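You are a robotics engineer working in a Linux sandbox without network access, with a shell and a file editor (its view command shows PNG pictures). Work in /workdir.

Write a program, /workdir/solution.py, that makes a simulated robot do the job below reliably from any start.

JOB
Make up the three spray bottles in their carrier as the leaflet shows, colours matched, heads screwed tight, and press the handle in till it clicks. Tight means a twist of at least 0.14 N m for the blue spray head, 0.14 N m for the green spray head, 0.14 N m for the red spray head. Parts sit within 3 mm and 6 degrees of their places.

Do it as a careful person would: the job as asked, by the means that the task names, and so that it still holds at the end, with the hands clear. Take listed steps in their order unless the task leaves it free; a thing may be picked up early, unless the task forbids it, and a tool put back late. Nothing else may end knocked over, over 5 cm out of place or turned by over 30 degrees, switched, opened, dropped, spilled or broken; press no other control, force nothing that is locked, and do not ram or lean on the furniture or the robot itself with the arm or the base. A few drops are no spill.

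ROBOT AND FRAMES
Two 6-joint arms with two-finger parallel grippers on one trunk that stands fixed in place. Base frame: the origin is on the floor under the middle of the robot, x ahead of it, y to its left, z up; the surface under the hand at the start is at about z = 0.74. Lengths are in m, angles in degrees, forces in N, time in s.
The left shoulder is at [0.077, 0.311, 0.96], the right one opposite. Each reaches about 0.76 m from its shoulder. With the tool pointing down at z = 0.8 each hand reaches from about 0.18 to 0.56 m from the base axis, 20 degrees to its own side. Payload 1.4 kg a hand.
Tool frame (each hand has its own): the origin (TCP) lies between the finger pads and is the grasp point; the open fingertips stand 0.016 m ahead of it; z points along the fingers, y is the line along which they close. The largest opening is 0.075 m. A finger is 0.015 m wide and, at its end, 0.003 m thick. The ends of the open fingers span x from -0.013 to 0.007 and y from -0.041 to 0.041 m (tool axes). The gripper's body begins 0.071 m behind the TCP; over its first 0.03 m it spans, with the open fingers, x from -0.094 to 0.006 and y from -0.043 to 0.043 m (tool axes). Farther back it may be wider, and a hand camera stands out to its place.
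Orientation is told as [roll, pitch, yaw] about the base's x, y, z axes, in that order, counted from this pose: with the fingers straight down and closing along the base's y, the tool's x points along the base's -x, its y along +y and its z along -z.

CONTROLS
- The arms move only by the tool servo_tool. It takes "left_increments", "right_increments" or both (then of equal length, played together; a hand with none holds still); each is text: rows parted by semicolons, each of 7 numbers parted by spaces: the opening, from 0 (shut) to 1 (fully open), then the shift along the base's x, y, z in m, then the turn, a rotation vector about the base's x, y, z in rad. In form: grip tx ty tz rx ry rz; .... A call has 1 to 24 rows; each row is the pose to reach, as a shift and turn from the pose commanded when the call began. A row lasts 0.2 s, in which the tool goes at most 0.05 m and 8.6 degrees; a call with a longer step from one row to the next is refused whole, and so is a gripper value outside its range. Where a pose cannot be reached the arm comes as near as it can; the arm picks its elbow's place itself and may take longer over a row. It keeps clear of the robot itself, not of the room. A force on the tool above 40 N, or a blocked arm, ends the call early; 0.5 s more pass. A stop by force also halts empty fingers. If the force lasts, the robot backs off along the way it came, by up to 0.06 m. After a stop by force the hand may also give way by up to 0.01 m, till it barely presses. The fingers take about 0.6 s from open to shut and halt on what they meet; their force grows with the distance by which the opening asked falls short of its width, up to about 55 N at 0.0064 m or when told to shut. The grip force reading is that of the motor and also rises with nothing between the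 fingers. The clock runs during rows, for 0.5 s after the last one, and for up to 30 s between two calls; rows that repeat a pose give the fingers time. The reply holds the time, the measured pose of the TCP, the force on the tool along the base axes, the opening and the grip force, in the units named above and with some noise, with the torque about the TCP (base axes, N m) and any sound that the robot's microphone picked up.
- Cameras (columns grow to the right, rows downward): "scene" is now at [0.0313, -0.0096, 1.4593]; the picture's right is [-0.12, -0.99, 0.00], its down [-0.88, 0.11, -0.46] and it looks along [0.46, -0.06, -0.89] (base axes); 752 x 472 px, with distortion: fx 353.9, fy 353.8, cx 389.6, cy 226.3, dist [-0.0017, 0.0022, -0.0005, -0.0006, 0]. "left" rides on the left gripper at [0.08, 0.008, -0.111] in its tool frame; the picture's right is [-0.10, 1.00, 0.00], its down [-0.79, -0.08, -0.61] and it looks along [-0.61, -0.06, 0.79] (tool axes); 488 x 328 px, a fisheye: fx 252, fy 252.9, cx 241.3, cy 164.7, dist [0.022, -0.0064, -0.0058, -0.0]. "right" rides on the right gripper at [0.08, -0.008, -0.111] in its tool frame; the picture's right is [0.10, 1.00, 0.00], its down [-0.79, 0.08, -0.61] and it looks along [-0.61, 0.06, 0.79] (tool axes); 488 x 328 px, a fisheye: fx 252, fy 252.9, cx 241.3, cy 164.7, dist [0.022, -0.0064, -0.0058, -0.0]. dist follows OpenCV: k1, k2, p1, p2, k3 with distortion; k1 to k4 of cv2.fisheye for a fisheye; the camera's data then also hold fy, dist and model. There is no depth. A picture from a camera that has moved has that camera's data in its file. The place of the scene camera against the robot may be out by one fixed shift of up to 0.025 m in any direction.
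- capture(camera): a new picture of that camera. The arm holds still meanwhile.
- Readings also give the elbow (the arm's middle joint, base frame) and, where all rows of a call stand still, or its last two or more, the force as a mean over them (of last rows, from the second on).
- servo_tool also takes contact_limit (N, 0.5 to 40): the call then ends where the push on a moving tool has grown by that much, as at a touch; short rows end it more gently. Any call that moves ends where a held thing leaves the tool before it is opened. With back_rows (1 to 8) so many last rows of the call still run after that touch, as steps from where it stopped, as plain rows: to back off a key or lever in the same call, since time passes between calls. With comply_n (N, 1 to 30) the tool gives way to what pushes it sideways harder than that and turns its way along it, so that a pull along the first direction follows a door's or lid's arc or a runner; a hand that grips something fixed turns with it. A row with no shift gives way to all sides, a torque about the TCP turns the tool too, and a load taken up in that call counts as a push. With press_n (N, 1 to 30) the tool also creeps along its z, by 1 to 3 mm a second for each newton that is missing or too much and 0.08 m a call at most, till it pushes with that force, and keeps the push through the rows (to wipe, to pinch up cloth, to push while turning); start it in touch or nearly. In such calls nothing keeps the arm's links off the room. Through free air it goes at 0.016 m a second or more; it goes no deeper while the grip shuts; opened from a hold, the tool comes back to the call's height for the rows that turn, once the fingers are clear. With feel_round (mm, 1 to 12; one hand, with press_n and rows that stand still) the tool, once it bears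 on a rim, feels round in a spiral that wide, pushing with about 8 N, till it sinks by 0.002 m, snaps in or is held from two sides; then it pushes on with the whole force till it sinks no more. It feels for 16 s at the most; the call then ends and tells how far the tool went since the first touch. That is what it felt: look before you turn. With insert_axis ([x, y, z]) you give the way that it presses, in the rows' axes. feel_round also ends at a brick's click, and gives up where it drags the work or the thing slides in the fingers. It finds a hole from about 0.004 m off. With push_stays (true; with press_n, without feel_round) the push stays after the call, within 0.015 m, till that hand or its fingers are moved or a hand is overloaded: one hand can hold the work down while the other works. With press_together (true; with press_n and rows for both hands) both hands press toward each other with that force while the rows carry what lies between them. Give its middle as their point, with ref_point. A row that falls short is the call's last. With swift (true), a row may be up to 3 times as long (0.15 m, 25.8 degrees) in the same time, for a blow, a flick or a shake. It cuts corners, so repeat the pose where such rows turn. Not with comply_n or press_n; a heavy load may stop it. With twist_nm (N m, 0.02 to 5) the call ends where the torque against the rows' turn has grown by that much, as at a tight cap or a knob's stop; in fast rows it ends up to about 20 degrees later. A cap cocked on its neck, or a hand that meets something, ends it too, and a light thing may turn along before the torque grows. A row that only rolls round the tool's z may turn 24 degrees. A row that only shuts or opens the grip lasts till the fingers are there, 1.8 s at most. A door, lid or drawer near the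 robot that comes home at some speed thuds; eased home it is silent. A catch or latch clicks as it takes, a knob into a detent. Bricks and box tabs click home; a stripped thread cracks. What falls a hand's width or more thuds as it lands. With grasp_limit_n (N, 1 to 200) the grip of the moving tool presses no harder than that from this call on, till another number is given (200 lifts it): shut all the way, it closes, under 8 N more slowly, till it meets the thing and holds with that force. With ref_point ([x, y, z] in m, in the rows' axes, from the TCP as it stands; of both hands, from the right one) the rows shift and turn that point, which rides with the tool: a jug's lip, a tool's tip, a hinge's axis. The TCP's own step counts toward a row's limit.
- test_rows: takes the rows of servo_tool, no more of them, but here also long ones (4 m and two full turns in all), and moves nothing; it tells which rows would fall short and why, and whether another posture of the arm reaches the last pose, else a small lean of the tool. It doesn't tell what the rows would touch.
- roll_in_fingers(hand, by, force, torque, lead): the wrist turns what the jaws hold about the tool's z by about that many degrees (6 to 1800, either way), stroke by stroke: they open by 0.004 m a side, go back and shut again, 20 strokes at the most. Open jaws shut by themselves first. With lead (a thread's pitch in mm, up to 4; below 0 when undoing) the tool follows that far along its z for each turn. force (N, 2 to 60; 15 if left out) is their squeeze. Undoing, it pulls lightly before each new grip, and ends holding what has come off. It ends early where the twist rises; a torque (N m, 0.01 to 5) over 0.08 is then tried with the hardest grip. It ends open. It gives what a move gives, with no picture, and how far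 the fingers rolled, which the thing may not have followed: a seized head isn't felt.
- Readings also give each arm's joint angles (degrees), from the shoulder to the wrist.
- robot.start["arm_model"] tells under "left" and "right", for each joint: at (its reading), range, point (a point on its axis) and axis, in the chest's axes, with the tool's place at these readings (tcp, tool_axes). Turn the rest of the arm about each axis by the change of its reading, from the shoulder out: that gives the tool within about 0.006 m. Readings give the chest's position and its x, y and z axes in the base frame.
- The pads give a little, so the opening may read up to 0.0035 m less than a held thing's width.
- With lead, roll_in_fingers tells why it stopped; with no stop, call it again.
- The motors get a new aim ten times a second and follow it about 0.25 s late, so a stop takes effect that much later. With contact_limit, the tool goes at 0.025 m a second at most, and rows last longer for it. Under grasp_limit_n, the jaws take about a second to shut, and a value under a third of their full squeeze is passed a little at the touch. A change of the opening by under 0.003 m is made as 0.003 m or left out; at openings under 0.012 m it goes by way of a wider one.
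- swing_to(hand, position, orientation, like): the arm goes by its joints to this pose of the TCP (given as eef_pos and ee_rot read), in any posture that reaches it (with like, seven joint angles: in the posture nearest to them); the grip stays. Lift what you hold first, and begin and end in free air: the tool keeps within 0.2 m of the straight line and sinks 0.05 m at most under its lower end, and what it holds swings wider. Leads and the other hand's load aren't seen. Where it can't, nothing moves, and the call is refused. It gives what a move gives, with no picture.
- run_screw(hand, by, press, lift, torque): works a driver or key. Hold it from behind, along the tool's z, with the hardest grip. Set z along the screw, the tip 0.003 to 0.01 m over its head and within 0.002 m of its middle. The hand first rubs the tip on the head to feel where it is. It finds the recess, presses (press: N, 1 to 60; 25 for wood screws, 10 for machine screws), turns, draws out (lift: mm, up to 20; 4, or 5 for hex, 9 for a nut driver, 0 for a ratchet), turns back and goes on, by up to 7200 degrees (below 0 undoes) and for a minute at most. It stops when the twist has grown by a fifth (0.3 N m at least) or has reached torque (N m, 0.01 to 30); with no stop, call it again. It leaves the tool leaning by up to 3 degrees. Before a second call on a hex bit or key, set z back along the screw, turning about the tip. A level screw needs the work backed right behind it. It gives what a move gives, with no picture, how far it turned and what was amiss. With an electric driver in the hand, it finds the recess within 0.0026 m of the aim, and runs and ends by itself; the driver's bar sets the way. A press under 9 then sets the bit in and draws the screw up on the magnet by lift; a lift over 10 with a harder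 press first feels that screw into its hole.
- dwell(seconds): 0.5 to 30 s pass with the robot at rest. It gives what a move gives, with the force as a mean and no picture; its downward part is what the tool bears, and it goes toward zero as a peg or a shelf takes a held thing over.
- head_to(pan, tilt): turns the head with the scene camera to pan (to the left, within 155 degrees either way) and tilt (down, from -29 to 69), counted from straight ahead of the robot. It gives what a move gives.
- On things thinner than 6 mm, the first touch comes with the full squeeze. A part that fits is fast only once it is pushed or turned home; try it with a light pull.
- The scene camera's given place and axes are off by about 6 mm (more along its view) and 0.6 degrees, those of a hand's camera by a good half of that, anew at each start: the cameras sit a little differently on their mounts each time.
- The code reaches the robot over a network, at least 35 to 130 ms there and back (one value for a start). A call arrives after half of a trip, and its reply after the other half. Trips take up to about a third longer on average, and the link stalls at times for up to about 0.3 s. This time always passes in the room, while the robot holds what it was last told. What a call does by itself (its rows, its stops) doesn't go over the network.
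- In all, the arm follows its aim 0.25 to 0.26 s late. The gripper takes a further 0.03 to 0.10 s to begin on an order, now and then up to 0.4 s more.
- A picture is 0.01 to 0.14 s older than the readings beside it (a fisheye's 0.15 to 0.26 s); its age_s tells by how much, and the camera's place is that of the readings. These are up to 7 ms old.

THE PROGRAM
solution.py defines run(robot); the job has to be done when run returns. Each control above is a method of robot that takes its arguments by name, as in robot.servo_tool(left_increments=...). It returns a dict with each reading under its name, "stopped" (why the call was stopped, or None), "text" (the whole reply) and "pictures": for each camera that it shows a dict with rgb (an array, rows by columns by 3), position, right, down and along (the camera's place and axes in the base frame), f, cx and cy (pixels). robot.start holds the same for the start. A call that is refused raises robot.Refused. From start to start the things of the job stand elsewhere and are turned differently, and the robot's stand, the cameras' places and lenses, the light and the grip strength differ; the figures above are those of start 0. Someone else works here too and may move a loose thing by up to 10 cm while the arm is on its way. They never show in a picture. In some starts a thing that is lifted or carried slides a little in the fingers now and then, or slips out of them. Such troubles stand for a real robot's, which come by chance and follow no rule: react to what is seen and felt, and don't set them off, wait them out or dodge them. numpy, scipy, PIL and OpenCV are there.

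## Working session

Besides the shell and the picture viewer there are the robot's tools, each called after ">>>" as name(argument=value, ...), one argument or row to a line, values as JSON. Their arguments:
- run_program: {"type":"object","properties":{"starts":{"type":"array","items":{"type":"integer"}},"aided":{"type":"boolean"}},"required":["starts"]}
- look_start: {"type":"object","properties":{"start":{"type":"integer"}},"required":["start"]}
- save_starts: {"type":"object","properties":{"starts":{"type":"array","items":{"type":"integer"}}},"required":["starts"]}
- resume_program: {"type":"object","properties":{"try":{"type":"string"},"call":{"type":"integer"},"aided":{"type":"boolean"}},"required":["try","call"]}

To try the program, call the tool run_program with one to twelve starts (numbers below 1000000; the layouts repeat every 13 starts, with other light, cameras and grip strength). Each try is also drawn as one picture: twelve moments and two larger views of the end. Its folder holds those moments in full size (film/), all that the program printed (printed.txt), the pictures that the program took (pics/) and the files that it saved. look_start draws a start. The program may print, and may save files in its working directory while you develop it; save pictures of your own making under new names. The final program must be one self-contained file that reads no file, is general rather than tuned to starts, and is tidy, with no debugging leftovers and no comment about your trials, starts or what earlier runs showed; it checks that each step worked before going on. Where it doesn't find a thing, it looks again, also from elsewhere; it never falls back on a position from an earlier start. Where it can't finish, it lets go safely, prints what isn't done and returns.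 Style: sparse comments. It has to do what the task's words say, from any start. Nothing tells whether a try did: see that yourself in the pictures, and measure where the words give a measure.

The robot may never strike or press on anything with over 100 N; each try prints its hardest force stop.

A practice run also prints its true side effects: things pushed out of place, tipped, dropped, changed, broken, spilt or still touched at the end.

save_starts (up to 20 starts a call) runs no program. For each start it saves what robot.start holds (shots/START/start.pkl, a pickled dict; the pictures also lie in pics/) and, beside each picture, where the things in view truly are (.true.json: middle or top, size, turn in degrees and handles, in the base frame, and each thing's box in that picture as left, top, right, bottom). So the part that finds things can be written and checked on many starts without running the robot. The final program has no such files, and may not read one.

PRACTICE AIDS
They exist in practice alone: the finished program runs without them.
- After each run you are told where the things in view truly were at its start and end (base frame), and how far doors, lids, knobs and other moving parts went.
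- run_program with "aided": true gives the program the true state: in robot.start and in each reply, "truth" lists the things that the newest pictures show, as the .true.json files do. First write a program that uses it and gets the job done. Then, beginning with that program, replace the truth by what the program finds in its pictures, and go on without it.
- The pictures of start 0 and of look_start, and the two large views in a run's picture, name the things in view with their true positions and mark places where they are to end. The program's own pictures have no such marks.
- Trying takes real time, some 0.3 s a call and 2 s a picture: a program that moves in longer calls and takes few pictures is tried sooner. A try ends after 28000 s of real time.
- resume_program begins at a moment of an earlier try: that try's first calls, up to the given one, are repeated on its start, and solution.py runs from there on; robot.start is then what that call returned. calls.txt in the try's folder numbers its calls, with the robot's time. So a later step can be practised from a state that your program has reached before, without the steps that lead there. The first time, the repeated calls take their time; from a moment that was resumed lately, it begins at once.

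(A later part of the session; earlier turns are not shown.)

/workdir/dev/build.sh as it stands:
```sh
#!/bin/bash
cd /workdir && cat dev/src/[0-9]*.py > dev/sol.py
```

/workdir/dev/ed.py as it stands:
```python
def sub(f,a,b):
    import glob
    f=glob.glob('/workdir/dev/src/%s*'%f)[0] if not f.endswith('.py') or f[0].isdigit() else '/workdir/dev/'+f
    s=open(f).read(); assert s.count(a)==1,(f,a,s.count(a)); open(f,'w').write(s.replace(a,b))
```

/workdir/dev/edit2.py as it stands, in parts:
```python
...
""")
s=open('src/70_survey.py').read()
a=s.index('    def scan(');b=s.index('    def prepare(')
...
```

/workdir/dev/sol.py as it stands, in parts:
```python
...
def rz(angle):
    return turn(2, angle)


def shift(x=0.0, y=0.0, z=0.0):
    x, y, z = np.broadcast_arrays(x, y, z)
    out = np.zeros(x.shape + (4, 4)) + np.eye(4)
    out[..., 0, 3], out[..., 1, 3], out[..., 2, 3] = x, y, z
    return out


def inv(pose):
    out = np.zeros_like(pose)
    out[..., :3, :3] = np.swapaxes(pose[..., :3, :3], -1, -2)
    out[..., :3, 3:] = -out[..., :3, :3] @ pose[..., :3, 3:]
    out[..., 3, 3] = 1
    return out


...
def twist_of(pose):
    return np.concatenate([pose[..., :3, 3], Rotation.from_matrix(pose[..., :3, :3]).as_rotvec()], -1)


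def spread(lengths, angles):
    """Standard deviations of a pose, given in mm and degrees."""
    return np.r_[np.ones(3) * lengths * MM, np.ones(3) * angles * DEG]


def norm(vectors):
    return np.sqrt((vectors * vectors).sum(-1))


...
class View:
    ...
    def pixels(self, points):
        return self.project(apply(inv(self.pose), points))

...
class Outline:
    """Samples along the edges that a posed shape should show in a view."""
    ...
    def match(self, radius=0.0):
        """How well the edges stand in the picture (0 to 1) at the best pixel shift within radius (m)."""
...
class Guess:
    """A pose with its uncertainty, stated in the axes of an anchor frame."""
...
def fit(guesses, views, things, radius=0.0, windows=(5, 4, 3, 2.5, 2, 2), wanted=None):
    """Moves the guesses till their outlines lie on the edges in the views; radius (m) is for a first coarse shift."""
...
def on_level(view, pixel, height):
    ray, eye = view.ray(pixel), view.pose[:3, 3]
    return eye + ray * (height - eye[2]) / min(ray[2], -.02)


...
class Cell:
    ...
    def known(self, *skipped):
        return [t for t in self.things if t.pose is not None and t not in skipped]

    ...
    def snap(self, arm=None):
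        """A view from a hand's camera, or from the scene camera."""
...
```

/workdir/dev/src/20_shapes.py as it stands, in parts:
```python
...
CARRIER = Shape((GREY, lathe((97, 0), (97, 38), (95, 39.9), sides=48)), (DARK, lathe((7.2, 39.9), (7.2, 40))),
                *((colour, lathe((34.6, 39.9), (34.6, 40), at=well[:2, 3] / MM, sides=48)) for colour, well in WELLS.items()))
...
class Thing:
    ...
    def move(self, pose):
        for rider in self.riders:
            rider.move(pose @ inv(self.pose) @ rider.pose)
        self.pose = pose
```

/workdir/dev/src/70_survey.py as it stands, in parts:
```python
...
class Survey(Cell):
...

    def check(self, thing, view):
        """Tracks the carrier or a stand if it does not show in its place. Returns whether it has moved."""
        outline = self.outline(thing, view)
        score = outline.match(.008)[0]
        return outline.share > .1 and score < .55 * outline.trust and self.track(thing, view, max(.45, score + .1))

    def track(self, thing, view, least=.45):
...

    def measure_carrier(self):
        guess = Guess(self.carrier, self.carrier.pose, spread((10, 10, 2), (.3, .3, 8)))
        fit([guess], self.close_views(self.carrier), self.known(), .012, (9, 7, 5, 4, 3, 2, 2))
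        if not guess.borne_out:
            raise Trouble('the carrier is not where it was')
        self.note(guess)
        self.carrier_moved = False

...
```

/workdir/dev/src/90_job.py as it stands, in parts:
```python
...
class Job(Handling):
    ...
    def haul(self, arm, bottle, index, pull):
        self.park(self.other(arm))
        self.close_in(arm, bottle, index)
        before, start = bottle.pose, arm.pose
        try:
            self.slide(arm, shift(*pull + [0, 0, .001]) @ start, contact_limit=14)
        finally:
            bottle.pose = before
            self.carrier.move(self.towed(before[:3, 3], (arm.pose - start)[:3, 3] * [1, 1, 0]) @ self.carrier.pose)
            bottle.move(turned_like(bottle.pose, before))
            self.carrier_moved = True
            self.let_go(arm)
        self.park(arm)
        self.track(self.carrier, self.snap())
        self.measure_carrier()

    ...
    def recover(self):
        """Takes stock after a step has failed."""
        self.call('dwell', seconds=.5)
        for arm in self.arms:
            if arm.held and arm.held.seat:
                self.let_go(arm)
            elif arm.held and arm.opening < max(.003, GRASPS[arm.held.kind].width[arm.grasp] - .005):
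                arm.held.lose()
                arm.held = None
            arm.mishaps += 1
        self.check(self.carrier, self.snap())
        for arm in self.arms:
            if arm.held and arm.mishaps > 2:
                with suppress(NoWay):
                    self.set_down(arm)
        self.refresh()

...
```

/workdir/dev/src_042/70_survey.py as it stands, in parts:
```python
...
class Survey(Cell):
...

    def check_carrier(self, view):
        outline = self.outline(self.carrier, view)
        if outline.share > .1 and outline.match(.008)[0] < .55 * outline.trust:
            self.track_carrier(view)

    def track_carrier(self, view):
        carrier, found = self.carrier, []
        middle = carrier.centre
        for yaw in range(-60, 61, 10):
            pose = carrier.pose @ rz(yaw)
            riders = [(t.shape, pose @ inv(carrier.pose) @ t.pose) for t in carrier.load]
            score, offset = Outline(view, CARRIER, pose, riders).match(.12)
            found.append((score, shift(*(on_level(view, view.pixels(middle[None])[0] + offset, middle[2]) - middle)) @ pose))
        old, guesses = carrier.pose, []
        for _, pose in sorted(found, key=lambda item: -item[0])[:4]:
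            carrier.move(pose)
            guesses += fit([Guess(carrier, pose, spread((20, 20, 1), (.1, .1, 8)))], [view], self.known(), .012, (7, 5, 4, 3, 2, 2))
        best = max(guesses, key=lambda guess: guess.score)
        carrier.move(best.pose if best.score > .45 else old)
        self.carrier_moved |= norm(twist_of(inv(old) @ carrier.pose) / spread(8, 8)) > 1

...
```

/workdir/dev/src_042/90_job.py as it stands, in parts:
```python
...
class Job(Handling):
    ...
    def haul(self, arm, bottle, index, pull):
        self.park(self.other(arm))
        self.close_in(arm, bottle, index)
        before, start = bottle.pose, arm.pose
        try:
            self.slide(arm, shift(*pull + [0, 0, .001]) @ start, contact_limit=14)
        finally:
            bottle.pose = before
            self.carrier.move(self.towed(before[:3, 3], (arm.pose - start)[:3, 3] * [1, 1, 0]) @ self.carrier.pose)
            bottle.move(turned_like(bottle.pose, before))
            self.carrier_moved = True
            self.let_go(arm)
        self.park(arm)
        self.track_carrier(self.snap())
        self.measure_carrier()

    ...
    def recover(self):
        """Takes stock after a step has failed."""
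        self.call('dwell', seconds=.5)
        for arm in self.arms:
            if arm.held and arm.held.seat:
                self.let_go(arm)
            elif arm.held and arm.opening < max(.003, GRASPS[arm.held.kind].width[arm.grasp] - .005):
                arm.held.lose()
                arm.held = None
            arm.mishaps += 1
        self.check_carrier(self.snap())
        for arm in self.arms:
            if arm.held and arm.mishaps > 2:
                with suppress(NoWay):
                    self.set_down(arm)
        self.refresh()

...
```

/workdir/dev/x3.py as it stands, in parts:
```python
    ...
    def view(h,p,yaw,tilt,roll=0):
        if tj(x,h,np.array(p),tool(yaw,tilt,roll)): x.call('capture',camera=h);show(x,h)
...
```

```bash
cd /workdir/dev; cat > /tmp/e.py <<'EOF'
from ed import sub
s = open('src/70_survey.py').read()
a = s.index("    def check(self, thing, view):")
b = s.index("    def measure_carrier(self):")
new = '''    def check_carrier(self, view):
        outline = self.outline(self.carrier, view)
        if outline.share > .1 and outline.match(.008)[0] < .55 * outline.trust:
            self.track_carrier(view)

    def track_carrier(self, view):
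        carrier, old, middle, found, guesses = self.carrier, self.carrier.pose, self.carrier.centre, [], []
        for turn in old @ rz(np.arange(-60, 61, 10)) @ inv(old):
            score, offset = Outline(view, CARRIER, turn @ old, [(t.shape, turn @ t.pose) for t in carrier.load]).match(.12)
            place = on_level(view, view.pixels(middle[None])[0] + offset, middle[2])
            found.append((score, shift(*(place - middle)) @ turn @ old))
        for _, pose in sorted(found, key=lambda item: -item[0])[:4]:
            carrier.move(pose)
            guess = Guess(carrier, pose, spread((20, 20, 1), (.1, .1, 8)))
            guesses += fit([guess], [view], self.known(), .012, (7, 5, 4, 3, 2, 2))
        best = max(guesses, key=lambda guess: guess.score)
        carrier.move(best.pose if best.score > .45 else old)
        self.carrier_moved |= norm(twist_of(inv(old) @ carrier.pose) / spread(8, 8)) > 1

'''
open('src/70_survey.py', 'w').write(s[:a] + new + s[b:])
sub('90', "self.track(self.carrier, self.snap())", "self.track_carrier(self.snap())")
sub('90', "self.check(self.carrier, self.snap())", "self.check_carrier(self.snap())")
EOF
PYTHONPATH=. python /tmp/e.py; grep -n "stands\|self\.fill\|self\.check(\|self\.track(" src/*.py; python lint.py; ./mk.sh; cat mk.sh; cat wrap.py | head -120; sed -n 68,118p src/90_job.py
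```

```text
src/40_vision.py:25:    """A picture, the pose of its camera, and what of the robot stands in it."""
src/40_vision.py:183:        """Whether what shows of the thing, be it little, stands in the pictures."""
src/40_vision.py:449:    """The bench's frame, found by the outlines of its board and stands."""
src/70_survey.py:28:        self.stands = [fixture for fixture in self.fixtures if fixture.name.endswith('stand')]
src/70_survey.py:129:        solid = self.resting(guess.thing, self.carrier, *self.carrier.load, *self.stands)
src/90_job.py:193:        """Notes that a part which was let go stands upright in the carrier again."""
unused local lathe ring
unused local loft angles
unused local __init__ rest
unused local finger_balls z
unused local detect_leaning place
unused local detect_leaning scatter
unused local polish middle
unused local detect_bench bench
unused local misses pose
unused local follow marks
unused local look scene
unused local look balls
unused local __init__ held
unused local genexpr kind
unused local genexpr build
unused local calibrate_arms misses
unused local advance place
unused local reach wells
unused local plan_haul move
long 797 134
long 1404 133
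long 1560 135
#!/bin/bash
cd /workdir && dev/build.sh && (cat dev/sol.py dev/wrap.py; echo "STOP = lambda job: ${1:-False}") > solution.py && python -c "import solution" && rm -rf __pycache__


# ======== development wrapper ========
import os, pickle, time, json, traceback, glob, functools
np.set_printoptions(precision=1, suppress=True, linewidth=220)
cv2.setNumThreads(1)
class Tap:
    def __init__(s, robot):
        s.rb = robot; s.start = robot.start; s.Refused = robot.Refused; s.n = 0; s.truth = {}; s.f = open('calls.pkl', 'wb'); s.last = None; s.t = 0; s.state = robot.start
        pickle.dump(robot.start, s.f)
    def __getattr__(s, name):
        def call(**k):
            s.n += 1
            r = getattr(s.rb, name)(**k)
            for t in r.get('truth') or []: s.truth[t['name'] + (str(t['centre']) if 'tube' in t['name'] else '')] = t
            s.last = r
            if 't' in r: s.t = r['t']; s.state = r
            small = {a: b for a, b in r.items() if a not in ('text', 'pictures')}
            small['pictures'] = {c: {a: (cv2.imencode('.png', b)[1] if a == 'rgb' else b) for a, b in p.items()} for c, p in r.get('pictures', {}).items()}
            pickle.dump((name, k, small), s.f); s.f.flush()
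            odd = {a: b for a, b in r.items() if b and not a.startswith(('left_', 'right_', 'chest', 'head pan')) and a not in ('t', 'truth', 'pictures', 'text') and 'allow' not in a}
            if odd: log('!!', name, str(odd)[:300])
            return r
        return call
class Stop(BaseException): pass
STOP = lambda job: False
plain_run = run
TAP = None; JOB = None; LOG = None; DEPTH = [0]; CKS = [None, 0]; FITS = None
def log(*a): print('%4d %6.1f' % (TAP.n, TAP.t), ' ' * DEPTH[0], *a, file=LOG, flush=True)
def show(x):
    if isinstance(x, Arm): return x.side[0].upper()
    if isinstance(x, Thing): return x.name
    if isinstance(x, (list, tuple)): return '(' + ','.join(filter(None, map(show, x))) + ')' if len(x) < 6 else ''
    if isinstance(x, (float, np.floating)): return '%.3g' % x
    if isinstance(x, (str, int, np.integer, bool, np.bool_)): return str(x)
    return ''
def mmdeg(t): return np.r_[t[:3] * 1e3, t[3:] / DEG]
def trace(cls, name, after=None):
    f = getattr(cls, name)
    def g(self, *a, **k):
        if after is None: log(name, *filter(None, map(show, a)))
        DEPTH[0] += 1
        try: r = f(self, *a, **k)
        finally: DEPTH[0] -= 1
        if after: log(name, after(self, a, k, r))
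        return r
    setattr(cls, name, g)
def gdesc(thing, i):
    G = GRASPS[thing.kind]; p = G.poses[i]; return 'w%.0f t%.0f' % (G.width[i] * 1e3, math.degrees(math.acos(-p[2, 2])) * (1 if p[2, 0] <= 0 else -1))
def instrument():
    for n in 'refresh locate search pick drag hand_over put_down insert let_go press_handle haul set_down measure_carrier recover free_hands'.split(): trace(Job, n)
    trace(Job, 'close_in', lambda s, a, k, r: '%s %s open %.1f' % (show(a[:2]), gdesc(a[1], a[2]), a[0].opening * 1e3))
    trace(Job, 'slide', lambda s, a, k, r: '%s miss %s F %s %s' % (show(a[0]), mmdeg(np.r_[a[0].pose[:3, 3] - a[1][:3, 3], twist_of(a[0].pose @ inv(a[1]))[3:]]), a[0].force, 'CL' if 'contact_limit' in k else '') + (' part %s' % ((a[0].held.pose[:3, 3] - (a[1] @ a[0].hold)[:3, 3]) * 1e3) if a[0].held else ''))
    trace(Job, 'check_seated', lambda s, a, k, r: '%s %s' % (r, None if a[0].pose is None else mmdeg(twist_of(inv(turned_like(seat_pose(a[0], a[1]), a[0].pose)) @ a[0].pose))))
    trace(Job, 'track', lambda s, a, k, r: '%s %s' % (show(a[0]), r))
    trace(Job, 'set_jaws', lambda s, a, k, r: '%s open %.1f' % (show(a), a[0].opening * 1e3))
    trace(Job, 'sight', lambda s, a, k, r: r and '%.2f/%d at %s lean %.0f' % (r.score, r.support, apply(r.pose, r.thing.shape.centre)[0] * 1e3, lean(r.pose)))
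    trace(Job, 'withdraw', lambda s, a, k, r: '%s %s F %s' % (show(a[0]), mmdeg(twist_of(inv(a[1]) @ a[0].pose)), a[0].force))
    trace(Job, 'stroke', lambda s, a, k, r: '%s %s %s' % (show(a), r, k))
    trace(Job, 'inspect', lambda s, a, k, r: '%s off %.1f' % (mmdeg(twist_of(inv(WELLS[a[0].colour] @ shift(z=.117)) @ r))[:3], s.off_outward(a[0])) if a[0].kind == 'head' else mmdeg(twist_of(r)))
    trace(Job, 'look', lambda s, a, k, r: show(a[0]) + (' NONE' if r is None else ' %s' % ((r.pose[:3, 3] - a[1].mean(0)) * 100).round()))
    trace(Plan, 'pick', lambda s, a, k, r: show(r) + (' ' + gdesc(s.thing, r[2]) if r[0] < np.inf else '') + str(k))
    def checkpoint(name):
        f = getattr(Job, name)
        def g(self, *a):
            pickle.dump(dict(save(self, name), trouble=True) if name == 'recover' else save(self, name), CKS[0]); CKS[0].flush(); log('=====', name, *map(show, a))
            if STOP(self): raise Stop()
            return f(self, *a)
        setattr(Job, name, g)
    for n in 'advance screw_on point_outward press_handle recover haul'.split(): checkpoint(n)
    snap = Job.snap
    def snapped(self, arm=None):
        v = snap(self, arm); v.call = TAP.n; v.balls = np.vstack([e.balls(e.q, e.opening) for e in self.arms]); return v
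    Job.snap = snapped
    plain = globals()['fit']
    def fitted(guesses, views, things, *a, **k):
        r = plain(guesses, views, things, *a, **k)
        import sys; who = sys._getframe(1).f_code.co_name
        if who in ('<listcomp>', '<genexpr>'): who = sys._getframe(2).f_code.co_name.replace('best_of_these', 'sight')
        if not who.startswith(('detect', 'polish')):
            pickle.dump(dict(n=TAP.n, who=who, guesses=[(g.thing.name, g.start, g.pose, g.sigma, g.anchor, g.score) for g in guesses], args=(a, k), views=[(v.call, v.pose, v.noise, v.balls.astype(np.float32)) for v in views], things={t.name: t.pose for t in things}, tubed=[t.name for t in things if t.kind == 'bottle' and len(t.shape.shades) > 5]), FITS); FITS.flush()
            log('fit', who, ' | '.join('%s %.2f/%d %s' % (g.thing.name, g.score, g.support, mmdeg(np.r_[(apply(g.pose, g.thing.shape.centre) - apply(g.start, g.thing.shape.centre))[0], twist_of(g.pose @ inv(g.start))[3:]])) for g in guesses))
        return r
    globals()['fit'] = fitted
BASE = {k: len(g.poses) for k, g in GRASPS.items()}
GA = 'poses closed width opening cost firm'.split()
def save(job, k):
    name = lambda t: t and t.name
    return dict(step=k, n=TAP.n, t=TAP.t, key=TAP.state['left_eef_pos'] + TAP.state['right_eef_pos'], bench=job.bench, scene=job.scene_error, heard=job.heard, failed=[(t.name, p, a.side, g) for t, p, a, g in job.failed],
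                arms=[{**{a: getattr(arm, a) for a in 'errors given_mount command opening jaws hold grasp lag way play refused readings force torque'.split()}, 'held': name(arm.held)} for arm in job.arms],
                things={t.name: (t.pose, name(t.seat), [r.name for r in t.riders]) for t in job.things}, extra={t.name: (t.turned, t.stalls, t.tight) for t in job.things}, lost={t.name: (list(t.lost), t.refuted, list(t.rested)) for t in job.things}, added={k: [getattr(g, a)[BASE[k]:] for a in GA] for k, g in GRASPS.items()})
def restore(ck, first):
    class R: start = first
    job = Job(R); by = {t.name: t for t in job.things}
    job.bench, job.scene_error, job.heard = ck['bench'], ck['scene'], ck['heard']
    for arm, d in zip(job.arms, ck['arms']): arm.__dict__.update(d); arm.held = by.get(d['held'])
    for k, vs in ck.get('added', {}).items():
        n0 = (GRASPS[k].cost < IMPROVISED_COST).sum()
        for a, v in zip('poses closed width opening cost firm'.split(), vs): setattr(GRASPS[k], a, np.concatenate([getattr(GRASPS[k], a)[:n0], v]))
    for n, p in ck.get('last', {}).items(): by[n].lost = [] if p is None else [shift(*p - by[n].shape.centre)]
    for n, p in ck.get('lost', {}).items(): by[n].lost, by[n].refuted, by[n].rested = p
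    if 'feeder' in ck['things']: del ck['things']['feeder']; ck['extra'].pop('feeder'); job.feeder.pose = job.bench @ FEEDER_PLACE
    by['cloth'].pose = job.bench
    for n, (pose, seat, riders) in ck['things'].items():
        t = by[n]; t.pose, t.seat, t.riders = pose, by.get(seat), [by[r] for r in riders]
        if t.kind == 'tube' and seat: t.seat.shape = bottle_shape(t.seat.colour, True)
    job.failed = [(by[t], p, job.arms[a == 'right'], g) for t, p, a, g in ck.get('failed', [])]
    for n, e in ck.get('extra', {}).items(): by[n].turned, by[n].stalls, by[n].tight = e
    return job
def halt(self):
    import sys
    if not isinstance(sys.exc_info()[1], Stop): FREE(self)
FREE = Job.free_hands; Job.free_hands = halt
def run(robot):
    global TAP, JOB, LOG, FITS
    TAP = Tap(robot); LOG = open('log.txt', 'w'); FITS = open('fits.pkl', 'wb'); instrument(); t0 = time.time(); first = 0
    res = robot.start.get('t', 1) != 0
    cks = CKS[0] = open('ck.pkl', 'wb')
    try:
        if res:
            place = seat_pose(thing, seat)
            fallen_in = [turned_like(place, pose) for pose in thing.lost[:1] if norm((pose - place)[:2, 3]) < .02]
            views = self.locate(thing, *fallen_in)
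            if norm((thing.pose - seat_pose(thing, seat))[:3, 3]) > .02 or not self.check_seated(thing, seat, views):
                self.fetch(thing, seat, views)
            return
        cost, action, *details = Plan(self, thing, *self.entries(thing, seat)).onward(arm, inv(arm.hold), arm.grasp, deep=True)
        if cost == np.inf:
            raise NoWay(f'there is no way on for the {thing.name}')
        if action == 'hand over':
            return self.hand_over(arm, *details)
        if action == 'put down':
            return self.put_down(arm, *details)
        self.insert(arm, seat, *details)
        self.let_go(arm)
        views = [self.snap(arm), self.snap(self.other(arm))]
        views[1].noise = OTHER_VIEW_NOISE
        if not self.check_seated(thing, seat, views) and not self.check_seated(thing, seat, self.close_views(thing, seat)):
            raise Trouble(f'the {thing.name} does not sit right')

    def set_down(self, arm):
        cost, _, *details = Plan(self, arm.held).put_down(arm, inv(arm.hold), arm.grasp, lambda rest: 0, 4)
        if cost == np.inf:
            raise NoWay(f'there is no place to set the {arm.held.name} down')
        self.put_down(arm, *details)

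    def reach(self, carrier_poses):
        """How far the farthest well is from the shoulder that is nearer to it."""
        wells = apply(carrier_poses, np.array(list(WELLS.values()))[:, :3, 3])[..., :2]
        return np.min([norm(wells - arm.base[:2]) for arm in self.arms], 0).max(-1)

    def towed(self, pin, pull):
        """How the carrier moves as it trails a bottle at pin that is pulled."""
        askew = wrap(bearing(pin - self.carrier.pose[:3, 3]) - bearing(pull))
        angle = 2 * np.arctan(np.tan(askew * DEG / 2) * np.exp(-norm(pull) / TRAILING)) / DEG - askew
        return shift(*(pin + pull).T) @ rz(angle) @ shift(*-pin)

    def plan_haul(self):
        """The (arm, bottle, grasp, pull) by which the carrier may best be drawn nearer, if there is one."""
        carrier, grasps, options = self.carrier, GRASPS['bottle'], []
        fixed = self.resting(carrier, *carrier.load)
        body = np.vstack([moved(t.pose, skin_balls(t)) for t in (carrier, *carrier.load) if t.kind in ('carrier', 'head')])
        for bottle, way in product((t for t in carrier.riders if t.kind == 'bottle'), range(90, 271, 10)):
            pulls = np.arange(0, .27, .015)[:, None] * rz(way)[:3, 0]
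            moves = self.towed(bottle.pose[:3, 3], pulls)
            room = clearance(moved(moves, body), split_floors(fixed)[1], .06)
            depth = (inv(self.bench) @ moves @ carrier.pose)[:, 0, 3]
            clear = np.cumprod((room > min(.012, room[0] - .002)) & (depth > min(-.17, depth[0] - .002)))
            gain = self.reach(carrier.pose) - np.maximum(self.reach(moves @ carrier.pose), EASY_REACH)
            cost = np.where(clear * gain > .02, norm(pulls) * 8 - gain * 100 - room * 40, np.inf)
            options += [(cost[i], bottle, pulls[i], moves[i]) for i in cheapest(cost, 1)]
```

```bash
cd /workdir/dev; sed -i "s/    trace(Job, 'track', lambda s, a, k, r: '%s %s' % (show(a\[0\]), r))/    trace(Job, 'track_carrier', lambda s, a, k, r: str(s.carrier_moved))/" wrap.py; grep -n "track" wrap.py; sed -n 118,160p wrap.py; ./mk.sh; df -h /workdir | tail -1
```

```text
55:    trace(Job, 'track_carrier', lambda s, a, k, r: str(s.carrier_moved))
    cks = CKS[0] = open('ck.pkl', 'wb')
    try:
        if res:
            ck = min((pickle.load(open(f, 'rb')) for f in glob.glob('/workdir/dev/resume/*.pkl')), key=lambda c: abs(c['t'] - robot.start.get('t', c['t'])) + 1e3 * norm(np.array(c['key']) - (robot.start['left_eef_pos'] + robot.start['right_eef_pos']))); log('resume', ck['n'], ck['t'], robot.start.get('t')); job = restore(ck, pickle.load(open('/workdir/shots/0/start.pkl', 'rb'))); job.robot = TAP; TAP.n = ck['n']; TAP.t = ck['t']
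            TAP.state = dict(left_eef_pos=ck['key'][:3], right_eef_pos=ck['key'][3:])
            if 'experiment' in globals(): experiment(job)
            else:
                if 'trouble' in ck: job.recover()
                todo = job.stages; done = lambda t: t.func.__name__ == 'fit_tube' and any(x.seat is t.args[0] for x in job.tubes) or t.func.__name__ == 'complete' and t.args[0].seat and t.args[0].kind in ('bottle', 'ring')
                job.stages = lambda: ([t for t in ts if not done(t)] for ts in todo())
                job.make_up(); job.free_hands(); print('undone', job.undone())
        elif 'experiment' in globals():
            job = Job(TAP); job.prepare(); experiment(job)
        else: plain_run(TAP)
    except Stop: print('STOP')
    except Exception: print(traceback.format_exc()[-900:])
    print(TAP.n, 'calls, t %.0f, real %.0f, cpu %.0f' % (TAP.t, time.time() - t0, time.process_time()))
_print = print
def print(*a, **k):
    _print(*a, **k)
    if 'file' not in k and LOG: log('PRINT', *a)
/dev/vda        252G  2.5G   79G   4% /
```

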